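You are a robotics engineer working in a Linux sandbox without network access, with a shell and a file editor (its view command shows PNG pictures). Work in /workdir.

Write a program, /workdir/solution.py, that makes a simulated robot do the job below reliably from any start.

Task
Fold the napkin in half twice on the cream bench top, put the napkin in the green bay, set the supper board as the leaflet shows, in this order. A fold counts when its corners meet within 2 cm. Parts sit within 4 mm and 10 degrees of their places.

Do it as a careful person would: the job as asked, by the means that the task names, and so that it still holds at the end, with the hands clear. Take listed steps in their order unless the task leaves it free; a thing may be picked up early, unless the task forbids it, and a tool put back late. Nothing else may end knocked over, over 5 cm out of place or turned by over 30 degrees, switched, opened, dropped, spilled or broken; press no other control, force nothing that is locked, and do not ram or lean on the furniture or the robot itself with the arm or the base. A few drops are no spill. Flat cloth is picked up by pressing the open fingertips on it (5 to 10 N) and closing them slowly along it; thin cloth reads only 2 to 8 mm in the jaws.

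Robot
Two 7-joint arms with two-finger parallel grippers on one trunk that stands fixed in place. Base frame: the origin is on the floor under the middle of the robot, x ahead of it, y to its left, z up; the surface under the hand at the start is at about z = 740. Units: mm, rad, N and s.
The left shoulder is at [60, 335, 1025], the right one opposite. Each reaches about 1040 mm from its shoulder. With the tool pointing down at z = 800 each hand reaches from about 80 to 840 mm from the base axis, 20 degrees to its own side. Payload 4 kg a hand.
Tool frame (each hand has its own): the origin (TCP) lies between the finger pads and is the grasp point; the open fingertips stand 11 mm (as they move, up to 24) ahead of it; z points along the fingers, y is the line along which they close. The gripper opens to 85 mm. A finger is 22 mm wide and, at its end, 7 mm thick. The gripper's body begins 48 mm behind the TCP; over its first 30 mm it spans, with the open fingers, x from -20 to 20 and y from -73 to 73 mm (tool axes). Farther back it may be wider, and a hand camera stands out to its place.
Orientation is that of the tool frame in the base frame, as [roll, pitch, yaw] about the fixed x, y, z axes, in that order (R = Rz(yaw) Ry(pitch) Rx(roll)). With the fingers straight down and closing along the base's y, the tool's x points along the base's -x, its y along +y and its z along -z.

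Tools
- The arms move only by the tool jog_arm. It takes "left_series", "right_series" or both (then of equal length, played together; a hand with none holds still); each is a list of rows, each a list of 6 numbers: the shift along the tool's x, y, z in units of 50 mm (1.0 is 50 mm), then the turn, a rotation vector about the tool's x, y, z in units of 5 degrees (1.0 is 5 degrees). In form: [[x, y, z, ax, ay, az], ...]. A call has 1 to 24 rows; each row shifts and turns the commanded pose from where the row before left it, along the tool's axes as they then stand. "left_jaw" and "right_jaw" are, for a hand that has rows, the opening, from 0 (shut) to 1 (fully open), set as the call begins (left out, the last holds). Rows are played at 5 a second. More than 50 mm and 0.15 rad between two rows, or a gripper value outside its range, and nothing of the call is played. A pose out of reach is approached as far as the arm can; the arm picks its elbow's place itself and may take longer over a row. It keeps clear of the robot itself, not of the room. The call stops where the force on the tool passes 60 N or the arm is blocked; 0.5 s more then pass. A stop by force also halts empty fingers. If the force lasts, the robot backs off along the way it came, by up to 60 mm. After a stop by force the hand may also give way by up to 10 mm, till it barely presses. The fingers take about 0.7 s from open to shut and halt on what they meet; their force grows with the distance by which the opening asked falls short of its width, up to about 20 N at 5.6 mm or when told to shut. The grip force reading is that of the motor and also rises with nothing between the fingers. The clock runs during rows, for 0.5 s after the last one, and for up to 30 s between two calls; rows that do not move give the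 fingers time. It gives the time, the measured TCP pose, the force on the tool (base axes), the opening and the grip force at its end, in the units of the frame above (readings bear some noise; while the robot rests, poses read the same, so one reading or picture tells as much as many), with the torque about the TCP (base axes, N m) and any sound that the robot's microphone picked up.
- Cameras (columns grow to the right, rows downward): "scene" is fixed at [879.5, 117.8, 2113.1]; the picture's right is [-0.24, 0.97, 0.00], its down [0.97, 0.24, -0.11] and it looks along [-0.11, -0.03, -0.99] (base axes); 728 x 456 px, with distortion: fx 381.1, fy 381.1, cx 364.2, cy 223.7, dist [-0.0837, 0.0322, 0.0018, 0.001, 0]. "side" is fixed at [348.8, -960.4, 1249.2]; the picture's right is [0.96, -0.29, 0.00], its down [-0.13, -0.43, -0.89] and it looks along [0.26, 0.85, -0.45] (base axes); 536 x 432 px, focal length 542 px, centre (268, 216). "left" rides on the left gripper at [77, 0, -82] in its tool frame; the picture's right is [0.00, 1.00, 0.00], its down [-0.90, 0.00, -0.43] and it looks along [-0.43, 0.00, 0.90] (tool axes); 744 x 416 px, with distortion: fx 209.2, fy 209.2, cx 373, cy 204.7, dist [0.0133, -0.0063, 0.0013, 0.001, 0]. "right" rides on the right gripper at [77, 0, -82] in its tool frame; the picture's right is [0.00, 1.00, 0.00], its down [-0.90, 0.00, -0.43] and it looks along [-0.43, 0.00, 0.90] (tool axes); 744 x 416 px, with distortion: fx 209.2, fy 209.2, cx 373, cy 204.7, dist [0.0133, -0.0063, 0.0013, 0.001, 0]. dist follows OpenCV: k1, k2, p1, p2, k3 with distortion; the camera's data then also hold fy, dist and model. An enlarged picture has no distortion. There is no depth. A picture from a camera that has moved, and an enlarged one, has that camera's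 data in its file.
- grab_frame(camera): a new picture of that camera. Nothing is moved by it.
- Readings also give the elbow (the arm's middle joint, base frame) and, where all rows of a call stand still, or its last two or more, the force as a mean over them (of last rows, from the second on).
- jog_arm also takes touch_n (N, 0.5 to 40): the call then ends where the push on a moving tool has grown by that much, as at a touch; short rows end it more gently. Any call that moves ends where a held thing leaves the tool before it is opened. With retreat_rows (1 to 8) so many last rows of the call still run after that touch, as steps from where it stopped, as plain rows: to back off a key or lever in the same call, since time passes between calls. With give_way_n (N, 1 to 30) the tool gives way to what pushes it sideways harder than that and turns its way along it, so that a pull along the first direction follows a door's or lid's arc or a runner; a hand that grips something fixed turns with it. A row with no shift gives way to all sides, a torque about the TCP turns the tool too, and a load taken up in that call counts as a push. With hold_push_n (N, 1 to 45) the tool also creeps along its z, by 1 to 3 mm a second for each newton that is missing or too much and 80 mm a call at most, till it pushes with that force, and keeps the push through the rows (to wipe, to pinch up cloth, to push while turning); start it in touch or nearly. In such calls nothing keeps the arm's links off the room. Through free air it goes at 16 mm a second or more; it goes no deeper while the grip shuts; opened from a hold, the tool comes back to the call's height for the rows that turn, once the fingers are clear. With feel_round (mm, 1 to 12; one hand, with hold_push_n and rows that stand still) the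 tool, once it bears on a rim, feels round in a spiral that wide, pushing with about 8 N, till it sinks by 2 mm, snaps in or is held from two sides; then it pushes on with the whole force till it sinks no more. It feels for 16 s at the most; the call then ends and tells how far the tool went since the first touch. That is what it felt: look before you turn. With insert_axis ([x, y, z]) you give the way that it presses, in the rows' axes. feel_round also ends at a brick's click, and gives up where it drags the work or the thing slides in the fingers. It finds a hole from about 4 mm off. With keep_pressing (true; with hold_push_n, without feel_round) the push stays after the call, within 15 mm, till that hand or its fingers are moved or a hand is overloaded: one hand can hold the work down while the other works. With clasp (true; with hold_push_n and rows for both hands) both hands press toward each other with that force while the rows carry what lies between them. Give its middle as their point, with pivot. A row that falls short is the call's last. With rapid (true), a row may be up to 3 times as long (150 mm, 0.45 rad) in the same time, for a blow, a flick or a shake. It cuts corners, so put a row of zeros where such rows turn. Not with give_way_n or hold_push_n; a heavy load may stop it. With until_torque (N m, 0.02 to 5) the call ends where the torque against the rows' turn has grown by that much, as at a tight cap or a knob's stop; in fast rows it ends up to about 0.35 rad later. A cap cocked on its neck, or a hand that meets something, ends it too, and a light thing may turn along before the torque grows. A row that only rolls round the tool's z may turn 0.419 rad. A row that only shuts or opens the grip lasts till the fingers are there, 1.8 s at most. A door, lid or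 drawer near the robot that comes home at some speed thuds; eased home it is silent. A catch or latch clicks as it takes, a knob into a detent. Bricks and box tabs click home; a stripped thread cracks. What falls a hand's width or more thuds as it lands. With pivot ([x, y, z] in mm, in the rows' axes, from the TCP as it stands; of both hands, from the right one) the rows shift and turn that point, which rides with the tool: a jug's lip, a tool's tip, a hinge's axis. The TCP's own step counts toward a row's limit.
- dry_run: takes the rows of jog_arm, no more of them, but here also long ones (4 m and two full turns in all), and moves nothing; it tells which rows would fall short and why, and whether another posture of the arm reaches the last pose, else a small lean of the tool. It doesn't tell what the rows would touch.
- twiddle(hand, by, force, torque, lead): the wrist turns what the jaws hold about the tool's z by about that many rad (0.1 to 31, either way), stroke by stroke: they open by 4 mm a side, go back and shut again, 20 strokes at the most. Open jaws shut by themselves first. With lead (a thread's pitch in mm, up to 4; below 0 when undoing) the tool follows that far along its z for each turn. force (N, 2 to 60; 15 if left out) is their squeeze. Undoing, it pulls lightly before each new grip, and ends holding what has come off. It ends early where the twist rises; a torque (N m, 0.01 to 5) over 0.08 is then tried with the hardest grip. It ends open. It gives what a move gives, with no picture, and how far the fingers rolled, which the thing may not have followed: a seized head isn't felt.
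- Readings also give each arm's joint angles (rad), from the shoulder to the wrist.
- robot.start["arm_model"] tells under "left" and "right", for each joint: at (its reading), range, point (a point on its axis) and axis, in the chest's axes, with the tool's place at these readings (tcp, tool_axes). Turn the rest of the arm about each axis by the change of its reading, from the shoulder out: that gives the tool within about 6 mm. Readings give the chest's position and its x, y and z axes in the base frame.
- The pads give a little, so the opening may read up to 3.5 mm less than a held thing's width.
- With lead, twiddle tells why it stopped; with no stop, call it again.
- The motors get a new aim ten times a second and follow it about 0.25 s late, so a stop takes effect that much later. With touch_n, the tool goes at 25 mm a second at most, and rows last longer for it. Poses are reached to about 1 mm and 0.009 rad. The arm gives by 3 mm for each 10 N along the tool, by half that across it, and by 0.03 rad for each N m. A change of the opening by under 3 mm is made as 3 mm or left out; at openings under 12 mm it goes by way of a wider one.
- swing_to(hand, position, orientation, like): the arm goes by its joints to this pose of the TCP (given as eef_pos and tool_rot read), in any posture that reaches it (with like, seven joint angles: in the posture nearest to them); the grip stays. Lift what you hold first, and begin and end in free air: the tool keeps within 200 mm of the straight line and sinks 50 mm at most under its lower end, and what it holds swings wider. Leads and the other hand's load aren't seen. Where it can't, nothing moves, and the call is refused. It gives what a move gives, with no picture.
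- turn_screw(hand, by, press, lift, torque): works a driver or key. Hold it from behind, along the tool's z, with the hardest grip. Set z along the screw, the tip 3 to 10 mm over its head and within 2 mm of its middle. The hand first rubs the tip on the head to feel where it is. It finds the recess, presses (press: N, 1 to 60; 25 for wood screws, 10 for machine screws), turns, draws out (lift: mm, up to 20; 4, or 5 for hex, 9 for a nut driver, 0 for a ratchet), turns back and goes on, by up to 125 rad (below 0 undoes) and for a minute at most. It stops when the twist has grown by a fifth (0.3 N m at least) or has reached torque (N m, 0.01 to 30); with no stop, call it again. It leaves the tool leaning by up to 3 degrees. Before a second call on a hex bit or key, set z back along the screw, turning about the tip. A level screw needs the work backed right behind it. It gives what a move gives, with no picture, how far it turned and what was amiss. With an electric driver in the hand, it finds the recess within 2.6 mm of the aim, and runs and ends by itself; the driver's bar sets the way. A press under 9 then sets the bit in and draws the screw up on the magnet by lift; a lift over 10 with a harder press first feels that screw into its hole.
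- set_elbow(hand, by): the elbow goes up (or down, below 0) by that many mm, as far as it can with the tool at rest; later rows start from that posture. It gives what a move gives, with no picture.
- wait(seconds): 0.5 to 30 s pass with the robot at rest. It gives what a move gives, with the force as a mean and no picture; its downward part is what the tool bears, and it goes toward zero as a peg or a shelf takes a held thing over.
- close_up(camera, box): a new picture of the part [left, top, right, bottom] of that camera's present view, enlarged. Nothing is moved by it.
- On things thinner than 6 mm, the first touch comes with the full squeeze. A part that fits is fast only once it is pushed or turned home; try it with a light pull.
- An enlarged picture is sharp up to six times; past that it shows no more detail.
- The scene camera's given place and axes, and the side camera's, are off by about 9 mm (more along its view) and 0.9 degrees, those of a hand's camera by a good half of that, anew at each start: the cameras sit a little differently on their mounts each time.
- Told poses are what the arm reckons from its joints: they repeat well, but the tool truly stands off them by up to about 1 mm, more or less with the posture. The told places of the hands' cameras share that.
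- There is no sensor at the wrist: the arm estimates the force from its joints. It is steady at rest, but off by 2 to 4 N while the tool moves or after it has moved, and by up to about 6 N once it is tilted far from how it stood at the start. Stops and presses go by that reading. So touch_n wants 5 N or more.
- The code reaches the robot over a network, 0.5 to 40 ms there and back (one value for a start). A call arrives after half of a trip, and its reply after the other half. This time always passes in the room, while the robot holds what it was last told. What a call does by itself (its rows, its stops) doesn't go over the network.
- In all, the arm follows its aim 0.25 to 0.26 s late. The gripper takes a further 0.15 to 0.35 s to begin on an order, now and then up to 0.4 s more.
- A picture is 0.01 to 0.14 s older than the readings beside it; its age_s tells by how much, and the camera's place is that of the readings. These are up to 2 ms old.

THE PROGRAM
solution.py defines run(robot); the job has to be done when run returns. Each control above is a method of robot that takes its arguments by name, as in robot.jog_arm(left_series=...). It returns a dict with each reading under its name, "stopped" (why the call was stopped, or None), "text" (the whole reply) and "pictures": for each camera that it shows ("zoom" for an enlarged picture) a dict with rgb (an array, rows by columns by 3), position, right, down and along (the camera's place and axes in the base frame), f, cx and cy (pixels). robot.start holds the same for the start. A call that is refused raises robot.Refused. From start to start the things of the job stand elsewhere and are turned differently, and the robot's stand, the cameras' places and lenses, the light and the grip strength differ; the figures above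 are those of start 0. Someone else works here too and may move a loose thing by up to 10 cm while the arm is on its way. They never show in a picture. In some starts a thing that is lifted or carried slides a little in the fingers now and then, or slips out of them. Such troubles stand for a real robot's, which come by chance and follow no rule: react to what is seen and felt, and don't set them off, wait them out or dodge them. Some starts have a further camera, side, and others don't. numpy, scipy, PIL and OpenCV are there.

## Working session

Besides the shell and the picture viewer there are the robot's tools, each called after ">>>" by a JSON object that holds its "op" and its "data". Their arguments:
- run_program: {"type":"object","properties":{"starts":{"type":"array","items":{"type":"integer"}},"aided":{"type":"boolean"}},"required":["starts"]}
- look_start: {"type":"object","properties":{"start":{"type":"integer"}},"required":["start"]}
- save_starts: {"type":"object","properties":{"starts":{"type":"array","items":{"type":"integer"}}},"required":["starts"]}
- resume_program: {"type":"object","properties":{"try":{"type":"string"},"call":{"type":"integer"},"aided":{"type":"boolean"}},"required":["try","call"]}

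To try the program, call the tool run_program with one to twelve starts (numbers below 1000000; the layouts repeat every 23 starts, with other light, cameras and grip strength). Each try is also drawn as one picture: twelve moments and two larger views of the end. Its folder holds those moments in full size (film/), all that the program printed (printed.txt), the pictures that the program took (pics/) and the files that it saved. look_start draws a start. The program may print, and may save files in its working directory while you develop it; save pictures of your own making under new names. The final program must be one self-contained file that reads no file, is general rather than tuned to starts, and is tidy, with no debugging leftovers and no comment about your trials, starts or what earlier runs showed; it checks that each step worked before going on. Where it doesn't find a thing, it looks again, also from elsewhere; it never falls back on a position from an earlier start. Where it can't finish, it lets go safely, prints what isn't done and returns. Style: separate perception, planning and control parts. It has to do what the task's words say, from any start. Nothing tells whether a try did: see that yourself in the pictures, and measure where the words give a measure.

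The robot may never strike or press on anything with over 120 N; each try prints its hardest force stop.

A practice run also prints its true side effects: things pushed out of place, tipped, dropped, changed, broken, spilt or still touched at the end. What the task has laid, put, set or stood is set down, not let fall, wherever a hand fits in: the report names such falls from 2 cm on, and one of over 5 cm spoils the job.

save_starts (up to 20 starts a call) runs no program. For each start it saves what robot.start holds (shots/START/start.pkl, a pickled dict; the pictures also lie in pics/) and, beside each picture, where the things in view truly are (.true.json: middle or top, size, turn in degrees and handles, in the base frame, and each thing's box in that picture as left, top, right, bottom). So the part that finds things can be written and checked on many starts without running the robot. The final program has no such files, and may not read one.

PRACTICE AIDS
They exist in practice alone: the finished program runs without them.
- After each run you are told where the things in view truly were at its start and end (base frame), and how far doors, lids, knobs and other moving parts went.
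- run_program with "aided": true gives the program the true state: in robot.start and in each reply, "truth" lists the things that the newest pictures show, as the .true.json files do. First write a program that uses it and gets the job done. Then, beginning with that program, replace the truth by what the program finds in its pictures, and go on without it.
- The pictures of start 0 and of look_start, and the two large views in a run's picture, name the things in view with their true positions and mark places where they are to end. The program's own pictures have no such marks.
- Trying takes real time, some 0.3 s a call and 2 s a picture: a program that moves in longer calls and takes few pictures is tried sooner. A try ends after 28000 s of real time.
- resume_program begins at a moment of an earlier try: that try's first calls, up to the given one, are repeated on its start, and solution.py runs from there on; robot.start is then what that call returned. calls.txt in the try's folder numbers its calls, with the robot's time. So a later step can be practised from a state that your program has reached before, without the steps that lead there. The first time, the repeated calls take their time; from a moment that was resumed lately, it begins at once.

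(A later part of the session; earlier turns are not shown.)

```bash
cd /workdir; cat lib0.py; echo ------; cat exp.py
```

```text
import numpy as np, time, cv2, json
from scipy.spatial.transform import Rotation as Rot
np.set_printoptions(precision=1,suppress=True,linewidth=200)
DOWN=np.diag([-1.,1,-1])
def rot(v): return Rot.from_rotvec(v).as_matrix()
def tool(yaw=0,tilt=0):
    "yaw: heading of the camera's view; tilt>0: fingers lean toward the heading"
    return rot([0,0,yaw])@rot([0,-tilt,0])@DOWN
def project(pic,P):
    d=np.asarray(P,float)-pic['position']
    z=d@pic['along']; x=d@pic['right']/z; y=d@pic['down']/z
    if 'dist' in pic:
        k1,k2,p1,p2,k3=pic['dist']; r=x*x+y*y; g=1+r*(k1+r*(k2+r*k3))
        x,y=x*g+2*p1*x*y+p2*(r+2*x*x), y*g+p1*(r+2*y*y)+2*p2*x*y
    return np.stack([pic['cx']+pic['f']*x, pic['cy']+pic.get('fy',pic['f'])*y],-1)
class Kin:
    def __init__(s,m,chest):
        s.at=np.array(m['at']); s.lim=np.array(m['range']); s.pt=np.array(m['point'])+chest; s.ax=np.array(m['axis']); s.ax/=np.linalg.norm(s.ax,axis=1)[:,None]
        s.tcp=np.array(m['tcp'])+chest; s.R0=Rot.from_matrix(np.array(m['tool_axes']).T).as_matrix(); s.sh=s.pt[1]
    def fk(s,q):
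        Rs=Rot.from_rotvec(s.ax*(q-s.at)[:,None]).as_matrix()
        R=np.eye(3); t=np.zeros(3); P=[];A=[]
        for i in range(7):
            P.append(R@s.pt[i]+t); A.append(R@s.ax[i])
            t=t+R@(s.pt[i]-Rs[i]@s.pt[i]); R=R@Rs[i]
        return R@s.tcp+t,R@s.R0,np.array(P),np.array(A)
    def ik(s,q,p,R,n=4):
        for _ in range(n):
            p0,R0,P,A=s.fk(q)
            e=np.r_[(p-p0)/300,Rot.from_matrix(R@R0.T).as_rotvec()]
            J=np.vstack([np.cross(A,p0-P).T/300,A.T])
            q=q+J.T@np.linalg.solve(J@J.T+1e-3*np.eye(6),e)
        return q,np.linalg.norm(e)
class Rig:
    def __init__(s,robot):
        s.robot=robot; s.r=robot.start; s.cams=dict(robot.start['pictures']); s.truth={}; s.note(robot.start); s.kin={h:Kin(robot.start['arm_model'][h],np.array(robot.start['chest position'])) for h in('left','right')}
    def note(s,r):
        if 'left_eef_pos' in r: s.r=r
        for t in r.get('truth') or []: s.truth[t['name']]=t
        return r
    def pose(s,h): return np.array(s.r[h+'_eef_pos']),Rot.from_euler('xyz',s.r[h+'_tool_rot']).as_matrix()
    def rows(s,h,way,step=40,turn=0.12):
        p,R=s.pose(h); rows=[]
        for q,Q in way:
            q=p if q is None else np.array(q,float); Q=R if Q is None else Q
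            w=Rot.from_matrix(R.T@Q).as_rotvec()
            n=int(max(1,np.ceil(np.linalg.norm(q-p)/step),np.ceil(np.linalg.norm(w)/turn)))
            d=(q-p)/n
            for i in range(n):
                rows.append(list(R.T@d/50)+list(w/n/np.radians(5))); R=R@rot(w/n)
            p=q
        return [[float(x) for x in r] for r in rows]
    def jog(s,h,rows,jaw=None,**kw):
        for i in range(0,len(rows),24):
            a={h+'_series':rows[i:i+24]}
            if jaw is not None: a[h+'_jaw']=float(jaw)
            r=s.note(s.robot.jog_arm(**a,**kw))
            if r['stopped']: break
        return r
    def move(s,h,way,step=40,turn=.12,jaw=None,**kw): return s.jog(h,s.rows(h,way,step,turn),jaw,**kw)
    def go(s,h,p,R,step=45,turn=.14,**kw):
        p0,R0=s.pose(h); p=np.array(p,float); best=None
        w=Rot.from_matrix(R0.T@R); qt=w.as_quat(); tw=2*np.arctan2(qt[2],qt[3]); tw=(tw+np.pi)%(2*np.pi)-np.pi
        sw=Rot.from_matrix(R0.T@R@rot([0,0,-tw])).as_rotvec()
        for t in (tw,tw-np.sign(tw)*2*np.pi):
            n=int(max(1,np.ceil(np.linalg.norm(p-p0)/step),np.ceil(np.hypot(t,np.linalg.norm(sw))/turn)))
            way=[(p0+(p-p0)*k/n,R0@rot(sw*k/n)@rot([0,0,t*k/n])) for k in range(1,n+1)]
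            q=np.array(s.r[h+'_joint angles'])
            for a,b in way: q,e=s.kin[h].ik(q,a,b,2)
            c=max(abs(q[6])-2.8,0)*100+abs(t)
            if best is None or c<best[0]: best=(c,way,q)
        r=s.move(h,best[1],step=49,turn=.149,**kw)
        e=np.linalg.norm(s.pose(h)[0]-p)
        if e>4: print('  GO short',e,best[2].round(2).tolist(),s.r[h+'_joint angles'],r['stopped'])
        return r
    def say(s,h,tag=''):
        r=s.r; print(tag,'t',r['time'],np.array(r[h+'_eef_pos']),'F',np.array(r[h+'_ft_force']),'w',r[h+'_width'],'g',r[h+'_grasp_force'],(r['stopped'] or '')[:60])
    def zoom(s,cam,P,size):
        pic=s.cams[cam]; q=project(pic,P); k=pic['f']*size/2/((np.array(P)-pic['position'])@pic['along'])
        H,W=pic['rgb'].shape[:2]
        r=s.note(s.robot.close_up(camera=cam,box=[int(max(0,q[0]-k)),int(max(0,q[1]-k)),int(min(W,q[0]+k)),int(min(H,q[1]+k))])); return r['pictures']['zoom']
    def grab(s,cam):
        r=s.note(s.robot.grab_frame(camera=cam)); s.cams[cam]=r['pictures'][cam]; return s.cams[cam]
    def nap(s):
        n=s.truth['napkin']; print('   nap',[[int(x) for x in c] for c in n['own_corners']],{k:v for k,v in n.items() if k not in('own_corners','corners','name')}); return np.array(n['own_corners'])
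STILL=[[0.]*6]
def unit(v): v=np.array(v,float); return v/np.linalg.norm(v)
def ang(v): return np.arctan2(v[1],v[0])
def dirv(a): return np.array([np.cos(a),np.sin(a),0.])
class Bench:
    def __init__(s,t): s.c=np.array(t['top']); s.yaw=np.radians(t['yaw']+90); s.R=rot([0,0,s.yaw])
    def W(s,x,y,z=0): return s.c+s.R@np.array([x,y,z],float)
    def L(s,P): return (np.array(P)-s.c)@s.R
def reach(g,h,P,R): return np.linalg.norm(np.array(P)-R[:,2]*310-g.kin[h].sh)
def lean(g,h,pts,yaw):
    "heading (camera away from shoulder) and least tilt that reaches all pts"
    out=pts[0]-g.kin[h].sh; out[2]=0
    far=max(pts,key=lambda p:np.linalg.norm(p-g.kin[h].sh))-g.kin[h].sh
    if dirv(yaw)@far>0: yaw+=np.pi
    for t in np.radians(np.arange(0,46,2.5)):
        if all(reach(g,h,p+[0,0,24],tool(yaw,-t))<715 for p in pts): break
    return yaw,-t
def tip(P,R,lift=0):
    "TCP that puts the closed fingertips' lowest edge at P"
    low=R[:,0]*(-11*np.sign(R[2,0]))*min(1,abs(R[2,0])/.05)
    return np.array(P)+[0,0,lift]-R[:,2]*24-low*.9
def pinch(g,h,P,R,jaw=.5,push=7,over=70,tries=3,nudge=None):
    P=np.array([P[0],P[1],740.]); ax=[float(x) for x in R.T@[0,0,-1]]
    g.go(h,tip(P,R,over),R,jaw=jaw)
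    for k in range(tries):
        g.move(h,[(tip(P,R,12),R)],step=25,jaw=jaw)
        g.move(h,[(tip(P,R,-12),R)],step=3,touch_n=5)
        g.jog(h,STILL*2,hold_push_n=push,insert_axis=ax); t=g.r['time']
        g.jog(h,STILL*2,jaw=0,hold_push_n=push,insert_axis=ax); t=g.r['time']-t
        g.move(h,[(tip(P,R,12),R)],step=6)
        if g.r[h+'_width']>.6: return True
        print('   miss',round(t,1),'tilt',round(np.degrees(np.arccos(min(1,-R[2,2])))))
        if nudge is not None: P=P+nudge
        g.jog(h,STILL,jaw=jaw)
    return False
def ortho(pic,c,yaw,w,h,res,z):
    u=np.array([np.cos(yaw),np.sin(yaw)]); v=np.array([-np.sin(yaw),np.cos(yaw)])
    a=(np.arange(int(h/res))-h/res/2+.5)*-res; b=(np.arange(int(w/res))-w/res/2+.5)*-res
    P=np.array(c[:2])+a[:,None,None]*u+b[None,:,None]*v
    P=np.dstack([P,np.full(P.shape[:2],z)])
    q=project(pic,P).astype(np.float32)
    im=cv2.remap(np.ascontiguousarray(pic['rgb']),q[...,0],q[...,1],cv2.INTER_CUBIC)
    f=lambda p:(int(round(w/res/2-.5-(np.array(p[:2])-c[:2])@v/res)),int(round(h/res/2-.5-(np.array(p[:2])-c[:2])@u/res)))
    return im,f
NLOOK=[0]
def look(g,h,B,c,H=460,tag=''):
    out=c-g.kin[h].sh; out[2]=0; u=unit(out)
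    cam=np.array([c[0],c[1],740+H])-u*110
    R=tool(ang(u)+np.pi,-.44)
    p=cam-R@[77,0,-82]
    while reach(g,h,p,R)>715: p-=u*10
    g.go(h,p,R,jaw=1); g.jog(h,STILL*1)
    g.grab(h) if h not in g.cams else None; pic=g.note(g.robot.close_up(camera=h,box=[130,0,614,270]))['pictures']['zoom']; g.pic=pic; n=g.truth['napkin']
    print(NLOOK[0],tag,*['%d,%d,%d'%tuple(B.L(c)) for c in n['own_corners']],*[v for k,v in n.items() if k not in('own_corners','corners','name','centre')])
    im,f=ortho(pic,B.W(-90,350),B.yaw,640,640,1.6,742); im=im[:,:,::-1].copy()
    for i,c in enumerate(n['own_corners']): cv2.circle(im,f(c),2,(255,0,0),-1); cv2.putText(im,str(i),f(c),0,.5,(255,255,0),1)
    cv2.imwrite(f'o{NLOOK[0]:02d}.png',im); json.dump(n,open(f'o{NLOOK[0]:02d}.json','w')); NLOOK[0]+=1
    return np.array(n['own_corners'])
def release(g,h,jaw=.4):
    g.jog(h,STILL*3,jaw=jaw); p,R=g.pose(h); g.move(h,[(p+[0,0,70],R)],step=25)
def carry(g,h,R,pts,step=25):
    r=g.move(h,[(tip([p[0],p[1],740],R,p[2]),R) for p in pts],step=step)
    if r['stopped']: print('   STOP',r['stopped'][:90],g.r[h+'_width'])
def at(P,z): return np.array([P[0],P[1],z])
LAY={(689,391):0,(280,704):1,(653,288):2,(642,238):3,(659,286):4,(753,-354):5,(654,384):6,(649,192):7,(660,403):8,(692,393):9,(674,239):10,(694,276):11,(661,313):12,(662,179):13,(694,251):14,(678,380):15,(653,305):16,(644,260):17,(682,228):18,(673,-253):19,(271,755):20,(695,137):21,(679,279):22}
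def layout(g):
    c=g.robot.start['truth']; c=[t for t in c if t['name']=='napkin'][0]['centre']; return LAY.get((int(c[0]),int(c[1])))

def redmask(im):
    im=im.astype(np.float32); m=((im[...,0]-im[...,1])/(im[...,0]+im[...,1]+10)>.25)&(im[...,1]<im[...,2]*1.25)
    return cv2.morphologyEx(m.astype(np.uint8),cv2.MORPH_CLOSE,np.ones((9,9),np.uint8))
def inward(g,c,r=45):
    im,_=ortho(g.pic,np.array(c),0,2*r,2*r,1,742); m=redmask(im); y,x=np.mgrid[:2*r,:2*r]-r+.5; k=(x*x+y*y<r*r)
    m=(m>0)&k
    if not m.any(): return np.array([1.,0,0]),0
    return unit([-y[m].mean(),-x[m].mean(),0]),m.sum()/k.sum()
def grip_corner(g,h,c,pts,inset=33):
    d,fr=inward(g,c); P=at(c+d*inset,740); best=None
    for da in (0,.4,-.4,.78,-.78):
        yaw,t=lean(g,h,[P]+[at(p,740+p[2]) for p in pts],ang(d)+da); cost=-t+abs(da)*.4
        if best is None or cost<best[0]: best=(cost,tool(yaw,t))
    R=best[1]
    return (P,R,d) if pinch(g,h,P,R,nudge=d*5) else (None,None,None)
def square(C,L=312):
    c=C[:,:2].mean(0); z=(C[:,0]-c[0])+1j*(C[:,1]-c[1]); k=np.exp(-1j*np.pi/2*np.arange(4)); a=np.angle((z/k).sum())
    q=L/2**.5*np.exp(1j*a)*k
    return c,np.stack([q.real,q.imag],1)

def wrap(a): return (a+np.pi)%(2*np.pi)-np.pi
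def orient(g,h,P,yaw):
    out=unit(at(P-g.kin[h].sh,0)); ax=np.cross(out,[0,0,1.])
    for t in np.radians(np.arange(0,46,2.5)):
        R=rot(ax*t)@tool(yaw)
        if reach(g,h,tip(at(P,740+P[2]),R),R)<715: break
    return R
def drag(g,h,c,pts,yaws,inset=33,step=22,d=None):
    "yaws: outward direction of the corner at each point"
    if d is None: d,fr=inward(g,c)
    P=at(c+d*inset,740); y0=ang(d); ys=[y0]
    for y in yaws: ys.append(ys[-1]+wrap(y+np.pi-ys[-1]))
    ys=np.array(ys); best=None
    for off in (0,np.pi):
        rel=np.array([y+off-ang(p-g.kin[h].sh) for y,p in zip(ys,[P]+pts)]); rel=np.unwrap(rel); rel-=np.floor(rel[0]/2/np.pi)*2*np.pi
        cost=np.abs(rel-np.pi).max()
        if best is None or cost<best[0]: best=(cost,off)
    ys=ys+best[1]; best=None
    for da in (0,.4,-.4,.78,-.78):
        for t in np.radians(np.arange(0,46,2.5)):
            if reach(g,h,P+[0,0,24],tool(ys[0]+da,-t))<715: break
        if best is None or t+abs(da)*.4<best[0]: best=(t+abs(da)*.4,da,t)
    R=tool(ys[0]+best[1],-best[2]); ys=ys+best[1]
    if not pinch(g,h,P,R,nudge=d*5): return False
    way=[]; prev=(at(P,15),ys[0])
    for p,y in zip(pts,ys[1:]):
        n=int(np.ceil(max(np.linalg.norm(p-prev[0])/step,abs(y-prev[1])/.12,1)))
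        for k in range(1,n+1):
            q=prev[0]+(p-prev[0])*k/n; R=orient(g,h,q,prev[1]+(y-prev[1])*k/n); way.append((tip(at(q,740),R,q[2]),R))
        prev=(p,y)
    r=g.move(h,way,step=49,turn=.149)
    if r['stopped']: print('   STOP',r['stopped'][:90],g.r[h+'_width'])
    e=np.linalg.norm(g.pose(h)[0]-way[-1][0])
    if e>5: print('   short',e,g.r[h+'_joint angles'])
    return True
def unpinch(g,h):
    p,R=g.pose(h)
    if abs(R[2,1])<.06:
        g.move(h,[(p-[0,0,20],R)],step=3,touch_n=5); g.jog(h,STILL*2,jaw=.45,hold_push_n=3,insert_axis=[float(x) for x in R.T@[0,0,-1]])
    release(g,h,.45)
def slide(g,h,P,pts,yaw,push=6,jaw=.15):
    R=tool(yaw); P=at(P,740); g.go(h,tip(P,R,70),R,jaw=jaw); g.move(h,[(tip(P,R,14),R)],step=25); g.move(h,[(tip(P,R,-12),R)],step=3,touch_n=5)
    g.jog(h,STILL*2,hold_push_n=push); z=g.pose(h)[0][2]
    g.move(h,[(at(q,z),R) for q in pts],step=12,hold_push_n=push)
    p,R=g.pose(h); g.move(h,[(p+[0,0,70],R)])

def level(g,h,pts,axis=None,spread=(0,)):
    "level closing axis near `axis`, least outward lean reaching all pts"
    best=None; far=max(pts,key=lambda p:np.linalg.norm(p-g.kin[h].sh))-g.kin[h].sh
    if axis is None: axis=ang(far)+np.pi/2
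    for da in spread:
        yaw=axis+da+np.pi/2
        if dirv(yaw)@far>0: yaw+=np.pi
        for t in np.radians(np.arange(0,51,2.5)):
            if all(reach(g,h,p+[0,0,24],tool(yaw,-t))<715 for p in pts): break
        if best is None or t+abs(da)*.3<best[0]: best=(t+abs(da)*.3,tool(yaw,-t))
    return best[1]
def slide2(g,h,P,Q,push=6,jaw=.12):
    P=at(P,740); Q=at(Q,740); R=level(g,h,[P,Q]); ax=[float(x) for x in R.T@[0,0,-1]]
    g.go(h,tip(P,R,60),R,jaw=jaw); g.move(h,[(tip(P,R,12),R)],step=25); g.move(h,[(tip(P,R,-12),R)],step=3,touch_n=5)
    g.jog(h,STILL*2,hold_push_n=push,insert_axis=ax); p=g.pose(h)[0]
    g.move(h,[(p+Q-P,R)],step=12,hold_push_n=push,insert_axis=ax)
    p,R=g.pose(h); g.move(h,[(p+[0,0,60],R)],step=30)
def press(g,h,P,R,jaw,push=7,over=60):
    P=at(P,740); ax=[float(x) for x in R.T@[0,0,-1]]
    g.go(h,tip(P,R,over),R,jaw=jaw); g.move(h,[(tip(P,R,12),R)],step=25); g.move(h,[(tip(P,R,-12),R)],step=3,touch_n=5)
    g.jog(h,STILL*2,hold_push_n=push,insert_axis=ax); return ax
def pinch2(g,h,P,R,jaw=.45,pre=None,push=7):
    ax=press(g,h,P,R,jaw,push)
    if pre is not None:
        g.move(h,[(g.pose(h)[0]+pre,R)],step=10,hold_push_n=push,insert_axis=ax); P=P+pre
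    g.jog(h,STILL*2,jaw=0,hold_push_n=push,insert_axis=ax); g.move(h,[(tip(at(P,740),R,10),R)],step=6)
    (g.r[h+'_width']>.6 or print('  miss')); return g.r[h+'_width']>.6,at(P,740)
def arc(g,h,P,Q,R,R1,H,end=10,pivot=None):
    w=Rot.from_matrix(R1@R.T).as_rotvec(); way=[]
    for s in np.linspace(0,1,15)[1:]:
        k=(1-np.cos(np.pi*s))/2; q=at(P+(Q-P)*k,end+H*np.sin(np.pi*s)); Rk=rot(w*k)@R
        if pivot is not None:
            d=q-at(pivot[0],0); r=np.linalg.norm(d[:2]); m=np.sqrt(max(pivot[1]**2-q[2]**2,1))
            if r>m: q[:2]=pivot[0][:2]+d[:2]*m/r
        way.append((tip(at(q,740),Rk,q[2]),Rk))
    r=g.move(h,way,step=25)
    if r['stopped']: print('  STOP',r['stopped'][:60])
    g.jog(h,STILL*2); g.grab(h); release(g,h,.4)
def move2(g,ways,step=30,turn=.12,jaw=None):
    hs=list(ways); cur={h:g.pose(h) for h in hs}; rows={h:[] for h in hs}
    for i in range(len(ways[hs[0]])):
        w={h:Rot.from_matrix(cur[h][1].T@ways[h][i][1]).as_rotvec() for h in hs}; d={h:ways[h][i][0]-cur[h][0] for h in hs}
        n=int(max(1,*[np.ceil(np.linalg.norm(d[h])/step) for h in hs],*[np.ceil(np.linalg.norm(w[h])/turn) for h in hs]))
        for h in hs:
            R=cur[h][1]
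            for k in range(n): rows[h].append([float(x) for x in np.r_[R.T@d[h]/n/50,w[h]/n/np.radians(5)]]); R=R@rot(w[h]/n)
            cur[h]=(ways[h][i][0],R)
    for i in range(0,len(rows[hs[0]]),24):
        a={h+'_series':rows[h][i:i+24] for h in hs}
        if jaw is not None: a.update({h+'_jaw':float(jaw) for h in hs})
        r=g.note(g.robot.jog_arm(**a))
        if r['stopped']: print('  STOP',r['stopped'][:80]); break
    e=[round(float(np.linalg.norm(g.pose(h)[0]-cur[h][0]))) for h in hs]
    if max(e)>4: print('  short',e)
def leaned(g,h,P,R):
    "R leaned further outward until the fingertips reach P"
    out=unit(at(P-g.kin[h].sh,0)); ax=np.cross(out,[0,0,1.])
    for t in np.radians(np.arange(0,60,1.)):
        Q=rot(ax*t)@R
        if reach(g,h,P-Q[:,2]*24,Q)<718: break
    return Q
def tp(g,h,P,R):
    R=leaned(g,h,at(P,740+P[2]),R); return tip(at(P,740),R,P[2]),R
def park(g,h,B):
    sh=g.kin[h].sh; p=np.array([420,sh[1]*1.0,1050.]) if abs(B.yaw)<.1 else np.array([420,sh[1]*1.0,1050.]); g.go(h,p,tool(np.pi))
def edge_grip(g,h,c,along,inw,jaw=.45):
    best=None
    for da in np.radians([0,10,-10,20,-20,30,-30,45,-45]):
        P=at(c+along*(27+3*abs(np.sin(da)))+inw*(8+19*abs(np.sin(da))),740); R=level(g,h,[P],ang(along)+da); t=np.arccos(min(1,-R[2,2])); cost=t+abs(da)*.8+(reach(g,h,P+[0,0,24],R)>716)*9
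        if best is None or cost<best[0]: best=(cost,P,R,da,t)
    _,P,R,da,t=best; print('  grip',h,np.degrees([da,t]))
    for k in range(3):
        ok,P=pinch2(g,h,P,R,jaw=jaw)
        if ok: break
        P=P+inw*3+along*3
    return P,R
def jog2(g,rows,jaw=None,**kw):
    a={h+'_series':rows[h] for h in rows}
    if jaw is not None: a.update({h+'_jaw':float(jaw) for h in rows})
    return g.note(g.robot.jog_arm(**a,**kw))
------
def run(robot):
    g=Rig(robot); B=Bench(g.truth['cream bench top']); h,wk=('right','left') if B.yaw<-.1 else ('left','right'); HS=('left','right')
    V=lambda x,y,z=0: at(B.W(x,y),z); D=lambda a: np.radians(a)+B.yaw
    def L(tag=''): return look(g,h,B,B.W(-150,360),tag=tag)
    def peek(tag):
        g.grab(wk); C=np.array(g.truth['napkin']['own_corners'])
        print(tag,*['%d,%d,%d'%tuple(B.L(c)) for c in C],g.r['left_width'],g.r['right_width']); return C
    C=L()
    e=unit(at(C[2]+C[3]-C[0]-C[1],0)); w=np.cross(e,[0,0,1.]); K=at((C[0]+C[1])/2,740)
    P={wk:K+e*40+w*16,h:K+e*40+w*132}; R={}
    best=None
    for da in np.radians([0,10,-10,20,-20,30,-30]):
        Q=level(g,wk,[P[wk]],ang(e)+da); t=np.arccos(min(1,-Q[2,2])); c=t+abs(da)+(reach(g,wk,P[wk]+[0,0,24],Q)>716)*9
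        if best is None or c<best[0]: best=(c,da,t)
    R[wk]=tool(ang(w)+np.pi+best[1],-max(best[2],.45)); R[h]=tool(ang(w)+np.pi,.1); print(np.degrees(best[1:]))
    for a in (h,wk): g.go(a,tip(P[a],R[a],60),R[a],jaw=.6)
    for a in (h,wk): g.move(a,[(tip(P[a],R[a],16),R[a])],step=25); g.move(a,[(tip(P[a],R[a],-12),R[a])],step=3,touch_n=5)
    jog2(g,{a:STILL*2 for a in HS},hold_push_n=10); jog2(g,{a:STILL*2 for a in HS},jaw=0,hold_push_n=10)
    def both(pts,c=K,an=ang(e),step=25):
        T=rot([0,0,an-ang(e)]); move2(g,{a:[tp(g,a,at(c+T@(P[a]-K+e*(x-40)),z),T@R[a]) for x,z in pts] for a in HS},step)
    both([(45,15)],step=8); peek('up'); both([(90,120),(80,220),(40,290)]); robot.wait(seconds=1); peek('hang')
    both([(45,250),(190,100)],step=20); C=peek('half'); c=at((C[2]+C[3])/2,0)
    both([(120,80),(72,30),(65,10)],c,step=20); peek('down')
    for a in HS: p,Q=g.pose(a); g.move(a,[(p-[0,0,15],Q)],step=3,touch_n=5)
    jog2(g,{a:STILL*2 for a in HS},hold_push_n=5)
    for j,d in ((.2,8),(.4,9),(.6,8)):
        jog2(g,{a:[[float(x) for x in g.pose(a)[1].T@-e*d/3/50]+[0.,0,0]]*3 for a in HS},jaw=j,hold_push_n=5)
    move2(g,{a:[(g.pose(a)[0]+[0,0,70],g.pose(a)[1])] for a in HS})
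    park(g,wk,B); C=L('f2'); print('spread',round(max(np.linalg.norm((a-b)[:2]) for a in C for b in C)))
```

View /workdir/start0/pics/000_scene.png

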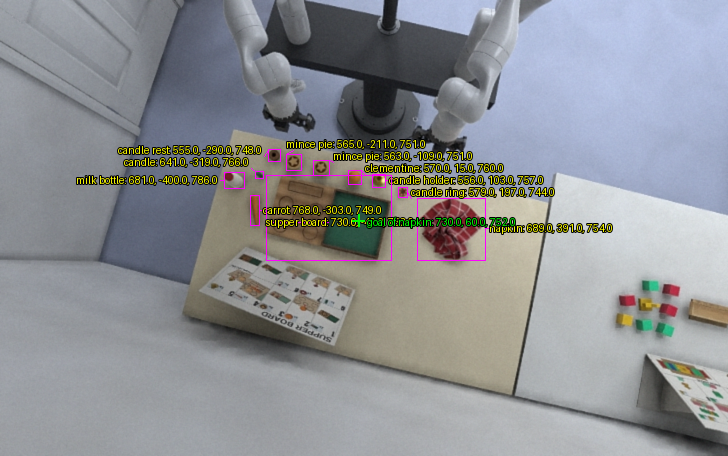

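```bash
cd /workdir; ls runs/024_start0 | head -30; ls runs/024_start0/pics | head; cat tru.py geo.py mont.py; ls shots/0 shots/0/pics; cat shots/0/pics/000_scene.true.json | head -c 5000
```

```text
calls.txt
film
film.png
o00.json
o00.png
o01.json
o01.png
o02.json
o02.png
o03.json
o03.png
o04.json
o04.png
pics
printed.txt
solution.py
000_left.json
000_left.png
000_right.json
000_right.png
000_scene.json
000_scene.png
000_side.json
000_side.png
005_zoom.json
005_zoom.png
import json,glob,pickle,sys
def things(s):
    d={}
    out=[]
    for f in sorted(glob.glob(f'shots/{s}/pics/*.true.json')):
        for t in json.load(open(f))['things']:
            k=(t['name'],tuple(t.get('centre',t.get('top'))))
            if k not in d: d[k]=t
    return list(d.values())
if __name__=='__main__':
  for s in range(30):
    st=pickle.load(open(f'shots/{s}/start.pkl','rb'))
    T=things(s)
    print(s,list(st['pictures']),st['left_eef_pos'],st['right_eef_pos'],st['chest position'],[round(x) for x in st['pictures']['scene']['position']])
    print('   ','; '.join(f"{t['name']} {[int(x) for x in t.get('centre',t.get('top'))]}"+(f" y{int(t['yaw'])}" if t['name'] in('supper board','carrot','cream bench top') else '')+(f" open{t['lies_open']}" if t['name']=='napkin' else '')  for t in sorted(T,key=lambda t:t['name'])))
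import numpy as np, cv2, json, pickle
def load(path):
    j=json.load(open(path.replace('.png','.json')))
    p={k:(np.array(v) if isinstance(v,list) else v) for k,v in j.items()}
    p['rgb']=cv2.imread(path)[:,:,::-1].copy(); return p
def project(pic,P):
    d=np.asarray(P,float)-pic['position']
    z=d@pic['along']; x=d@pic['right']/z; y=d@pic['down']/z
    if 'dist' in pic:
        k1,k2,p1,p2,k3=pic['dist']; r=x*x+y*y; g=1+r*(k1+r*(k2+r*k3))
        x,y=x*g+2*p1*x*y+p2*(r+2*x*x), y*g+p1*(r+2*y*y)+2*p2*x*y
    return np.stack([pic['cx']+pic['f']*x, pic['cy']+pic.get('fy',pic['f'])*y],-1)
def ortho(pic,c,yaw,w,h,res,z):
    # picture up = +x' (away from robot), left = +y'
    u=np.array([np.cos(yaw),np.sin(yaw)]); v=np.array([-np.sin(yaw),np.cos(yaw)])
    a=(np.arange(int(h/res))-h/res/2+.5)*-res; b=(np.arange(int(w/res))-w/res/2+.5)*-res
    P=np.array(c[:2])+a[:,None,None]*u+b[None,:,None]*v
    P=np.dstack([P,np.full(P.shape[:2],z)])
    q=project(pic,P).astype(np.float32)
    im=cv2.remap(np.ascontiguousarray(pic['rgb']),q[...,0],q[...,1],cv2.INTER_CUBIC)
    f=lambda p:(int(round(w/res/2-.5-(np.array(p[:2])-c[:2])@v/res)),int(round(h/res/2-.5-(np.array(p[:2])-c[:2])@u/res)))
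    return im,f
import sys,glob,cv2,numpy as np,os
# mont.py [run dir|-] cols cellw cellh pattern...
d=sys.argv[1]
if d=='-': d=sorted(glob.glob('runs/*'))[-1]
cols,w,h=map(int,sys.argv[2:5])
fs=[]
for p in sys.argv[5:] or ['pics/*.png']:
    fs+=sorted(glob.glob(os.path.join(d,p)))
fs=[f for f in fs if '/000_' not in f]
ims=[]
for f in fs:
    im=cv2.imread(f); k=min(w/im.shape[1],h/im.shape[0]); im=cv2.resize(im,None,fx=k,fy=k,interpolation=cv2.INTER_AREA)
    c=np.zeros((h,w,3),np.uint8); c[:im.shape[0],:im.shape[1]]=im[:h,:w]
    cv2.putText(c,os.path.basename(f)[:-4],(4,14),0,.5,(0,255,255),1); ims.append(c)
while len(ims)%cols: ims.append(ims[0]*0)
cv2.imwrite('v/m.png',np.vstack([np.hstack(ims[i:i+cols]) for i in range(0,len(ims),cols)])); print(d,len(fs))
shots/0:
pics
start.pkl

shots/0/pics:
000_left.json
000_left.png
000_left.true.json
000_right.json
000_right.png
000_right.true.json
000_scene.json
000_scene.png
000_scene.true.json
000_side.json
000_side.png
000_side.true.json
{"time_s": 0.0, "things": [{"name": "napkin", "centre": [689.0, 391.0, 754.0], "corners": [[620.0, 516.0, 741.0], [560.0, 374.0, 747.0], [667.0, 270.0, 744.0], [774.0, 428.0, 754.0]], "top_z": 787.0, "own_corners": [[719.0, 417.0, 740.0], [767.0, 352.0, 741.0], [667.0, 270.0, 744.0], [620.0, 516.0, 741.0]], "lies_open": 0.35, "box": [417, 198, 485, 260]}, {"name": "cream bench top", "top": [840.0, 130.0, 740.0], "size": [1190.0, 690.0], "yaw": -90.0}, {"name": "green bay", "top": [730.0, 60.0, 752.0], "size": [194.0, 194.0], "yaw": -90.0}, {"name": "milk bottle", "centre": [681.0, -400.0, 786.0], "size": [47.0, 47.0, 92.0], "yaw": -165.0, "tilt": 0, "foot_top_z": [740.0, 832.0], "box": [224, 172, 244, 188]}, {"name": "candle holder", "centre": [556.0, 103.0, 757.0], "size": [45.0, 45.0,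 34.0], "yaw": 154.0, "tilt": 0, "foot_top_z": [740.0, 774.0], "box": [372, 174, 385, 187]}, {"name": "clementine", "centre": [570.0, 15.0, 760.0], "size": [49.0, 49.0, 40.0], "yaw": -110.0, "tilt": 0, "foot_top_z": [740.0, 780.0], "box": [348, 170, 361, 184]}, {"name": "mince pie", "centre": [563.0, -109.0, 751.0], "size": [55.0, 55.0, 23.0], "yaw": -1.0, "tilt": 0, "foot_top_z": [740.0, 763.0], "box": [313, 160, 329, 175]}, {"name": "mince pie", "centre": [565.0, -211.0, 751.0], "size": [55.0, 55.0, 23.0], "yaw": -168.0, "tilt": 0, "foot_top_z": [740.0, 763.0], "box": [286, 154, 301, 170]}, {"name": "candle", "centre": [641.0, -319.0, 766.0], "size": [16.0, 16.0, 52.0], "yaw": 61.0, "tilt": 0, "foot_top_z": [740.0, 792.0], "box": [255, 171, 263, 178]}, {"name": "candle ring", "centre": [579.0, 197.0, 744.0], "size": [32.0, 32.0, 9.0], "yaw": -71.0, "tilt": 0, "foot_top_z": [740.0, 749.0], "box": [398, 187, 407, 197]}, {"name": "carrot", "centre": [768.0, -303.0, 749.0], "size": [109.0, 26.0, 26.0], "yaw": 20.0, "tilt": 10, "foot_top_z": [731.0, 768.0], "box": [250, 195, 259, 225]}, {"name": "candle rest", "centre": [555.0, -290.0, 748.0], "size": [40.0, 40.0, 16.0], "yaw": -90.0, "tilt": 0, "foot_top_z": [740.0, 756.0], "box": [268, 149, 280, 161]}, {"name": "supper board", "centre": [730.0, -40.0, 753.0], "size": [410.0, 216.0, 26.0], "yaw": -90.0, "tilt": 0, "foot_top_z": [740.0, 766.0], "box": [266, 175, 391, 260]}]}
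```

```bash
cd /workdir; awk '/^def run/,0' runs/024_start0/solution.py; cat runs/024_start0/printed.txt; cat runs/024_start0/calls.txt | cut -c1-150 | head -80
```

```text
def run(robot):
    g=Rig(robot); B=Bench(g.truth['cream bench top']); k=layout(g); h,wk=('right','left') if k in(5,19) else ('left','right'); HS=('left','right')
    V=lambda x,y,z=0: at(B.W(x,y),z); D=lambda a: np.radians(a)+B.yaw
    def L(tag=''): return look(g,h,B,B.W(-150,360),tag=tag)
    def peek(tag):
        g.grab(h); C=np.array(g.truth['napkin']['own_corners'])
        print(tag,*['%d,%d,%d'%tuple(B.L(c)) for c in C],g.r['left_width'],g.r['right_width']); return C
    C=L()
    drag(g,h,C[3],[V(-200,460,25),V(-60,500,25),V(90,450,25),V(90,450,3)],[D(70),D(30),D(10),D(10)]); unpinch(g,h); C=L()
    if wk=='right': drag(g,h,C[1],[V(-290,195,15),V(-290,195,3)],[D(-125)]*2)
    else: drag(g,h,C[2],[V(-280,470,15),V(-280,470,3)],[D(135)]*2)
    unpinch(g,h); C=L()
    dl,fl=inward(g,C[2]); dr,fr=inward(g,C[1])
    if max(fl,fr)>.4: print('hidden',fl,fr); return
    al={'left':rot([0,0,-np.pi/4])@dl,'right':rot([0,0,np.pi/4])@dr}; iw={'left':rot([0,0,np.pi/4])@dl,'right':rot([0,0,-np.pi/4])@dr}; cn={'left':C[2],'right':C[1]}
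    G={}
    for a in (wk,h):
        P,R=edge_grip(g,a,cn[a],al[a],iw[a]); G[a]=dict(R=R,x=(P-cn[a])@iw[a],y=(P-cn[a])@al[a],a=ang(al[a]*(1 if a=='right' else -1)),P=P)
    sg={'left':1,'right':-1}
    def hand(a,x,z,c,an,out=0):
        e=dirv(an); w=np.cross(e,[0,0,1.]); return at(c+w*(x+G[a]['x'])+e*sg[a]*(156-G[a]['y']-15+out),z),rot([0,0,wrap(an-G[a]['a'])])@G[a]['R']
    def both(pts,c,an,step=25,out=0): move2(g,{a:[tp(g,a,*hand(a,x,z,c,an,out)) for x,z in pts] for a in HS},step)
    c,an=(V(-290,285),D(72)) if k in(1,20) else (V(-305,325),D(90))
    ways={}
    for a in HS:
        Q,R1=hand(a,20,0,c,an); w=Rot.from_matrix(R1@G[a]['R'].T).as_rotvec()
        ways[a]=[tp(g,a,at(G[a]['P']+(Q-G[a]['P'])*f,z),rot(w*f)@G[a]['R']) for f,z in((0,40),(.3,120),(.7,200),(1,270))]
    move2(g,ways,30)
    both([(-25,320)],c,an); robot.wait(seconds=1); peek('hang')
    both([(-20,290),(135,135)],c,an,20); C=peek('half'); g.grab(wk)
    c=at((C[3]+C[0])/2,0); an=ang(C[3]-C[0])
    both([(80,100),(10,30),(0,7)],c,an,20); peek('down')
    for a in HS: p,R=g.pose(a); g.move(a,[(p-[0,0,15],R)],step=3,touch_n=5)
    jog2(g,{a:STILL*2 for a in HS},hold_push_n=5)
    for j,d in ((.2,8),(.45,11),(None,10)):
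        jog2(g,{a:[[float(x) for x in g.pose(a)[1].T@dirv(an)*sg[a]*d/3/50]+[0.,0,0]]*3 for a in HS},jaw=j,hold_push_n=5)
    move2(g,{a:[(g.pose(a)[0]+[0,0,70],g.pose(a)[1])] for a in HS})
    park(g,wk,B); C=L('f1'); print('gaps',[round(np.linalg.norm((C[i]-C[j])[:2])) for i,j in((2,3),(1,0))])
    e=unit(at(C[2]+C[3]-C[0]-C[1],0)); w=np.cross(e,[0,0,1.]); c=at(C.mean(0),0)
    if k%2:
        P=at(c+w*70+e*(-10),740); R=level(g,h,[P],ang(e)); ok,P=pinch2(g,h,P,R,jaw=.55)
        carry(g,h,R,[at(P,100),at(P-e*70,175),at(P-e*55,150),at(P+e*85,15),at(P+e*95,6)],20); release(g,h,.3)
    else:
        P=at((C[2]+C[3])/2+w*62-e*28,740); R=level(g,h,[P],ang(e)); ok,P=pinch2(g,h,P,R,jaw=.45); O=c+w*62+e*60
        carry(g,h,R,[at(P,60),at(P-e*60,200),at(O+e*10,295),at(O+e*5,265),at(O-e*140,120)],20); C=peek('half2')
        T=at((C[0]+C[1])/2+w*62-e*47,0)
        carry(g,h,R,[at(T-e*60,80),at(T-e*5,25),at(T,10)],20); peek('down2'); p,R=g.pose(h); g.move(h,[(p-[0,0,15],R)],step=3,touch_n=5); ax=[float(x) for x in R.T@[0,0,-1]]
        g.jog(h,STILL*2,hold_push_n=5,insert_axis=ax)
        for j,d in ((.2,8),(.45,11)): g.jog(h,[[float(x) for x in R.T@e*d/3/50]+[0.,0,0]]*3,jaw=j,hold_push_n=5,insert_axis=ax)
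        g.move(h,[(g.pose(h)[0]+[0,0,70],R)])
    C=L('f2'); print('spread',round(max(np.linalg.norm((a-b)[:2]) for a in C for b in C)))
0  -121,287,0 -73,222,1 -173,140,4 -220,386,1 787.0 0.35
1  -106,294,1 -191,231,1 -182,527,2 113,463,1 779.0 0.65
2  -163,229,1 -307,173,8 -273,466,2 36,405,4 773.0 0.76
  grip right [20. 30.]
  grip left [0. 0.]
hang -306,169,50 -336,205,326 -330,439,306 -290,475,47 2.3 2.3
half -279,165,1 -177,205,138 -171,440,120 -287,474,5 2.3 2.1
down -279,165,1 -287,200,14 -287,446,2 -287,476,7 2.3 2.1
  short [2, 6]
3 f1 -276,161,1 -285,171,5 -285,479,3 -287,478,1 753.0 0.51
gaps [2, 13]
half2 -288,420,1 -310,389,1 -280,254,122 -280,250,106 3.7 38.0
down2 -286,424,1 -310,393,1 -287,385,19 -282,379,3 3.7 38.0
4 f2 -284,430,1 -311,400,1 -296,392,6 -272,401,2 779.0 0.25
spread 40
1 5.4 s jog_arm
2 6.1 s jog_arm
3 6.8 s jog_arm
4 6.8 s close_up
5 9.6 s jog_arm
6 10.7 s jog_arm
7 12.4 s jog_arm
8 13.3 s jog_arm
9 15.6 s jog_arm
10 16.6 s jog_arm
11 22.0 s jog_arm
12 23.6 s jog_arm
13 24.9 s jog_arm
14 26.0 s jog_arm
15 27.1 s jog_arm
16 29.9 s jog_arm
17 31.4 s jog_arm
18 31.4 s close_up
19 33.4 s jog_arm
20 34.5 s jog_arm
21 36.4 s jog_arm
22 37.3 s jog_arm
23 39.6 s jog_arm
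24 40.5 s jog_arm
25 42.6 s jog_arm
26 43.7 s jog_arm
27 45.2 s jog_arm
28 46.4 s jog_arm
29 47.5 s jog_arm
30 50.1 s jog_arm
31 51.6 s jog_arm
32 51.6 s close_up
33 56.4 s jog_arm
34 57.3 s jog_arm
35 59.0 s jog_arm
36 59.9 s jog_arm
37 65.7 s jog_arm
38 66.6 s jog_arm
39 68.5 s jog_arm
40 69.4 s jog_arm
41 71.3 s jog_arm
42 72.3 s jog_arm
43 78.0 s jog_arm
44 78.9 s jog_arm
45 81.6 s jog_arm
46 82.9 s jog_arm
47 84.4 s wait
48 84.4 s grab_frame
49 87.7 s jog_arm
50 87.7 s grab_frame
51 87.7 s grab_frame
52 90.4 s jog_arm
53 90.4 s grab_frame
54 91.8 s jog_arm
55 93.2 s jog_arm
56 94.1 s jog_arm
57 95.2 s jog_arm
58 96.4 s jog_arm
59 98.1 s jog_arm
60 99.2 s jog_arm
61 103.2 s jog_arm
62 105.2 s jog_arm
63 105.9 s jog_arm
64 105.9 s close_up
65 108.0 s jog_arm
66 108.9 s jog_arm
67 110.8 s jog_arm
68 111.7 s jog_arm
69 117.4 s jog_arm
70 118.3 s jog_arm
71 123.7 s jog_arm
72 125.2 s jog_arm
73 125.2 s grab_frame
74 127.5 s jog_arm
75 127.5 s grab_frame
76 129.0 s jog_arm
77 129.9 s jog_arm
78 131.0 s jog_arm
79 132.1 s jog_arm
80 133.0 s jog_arm
```

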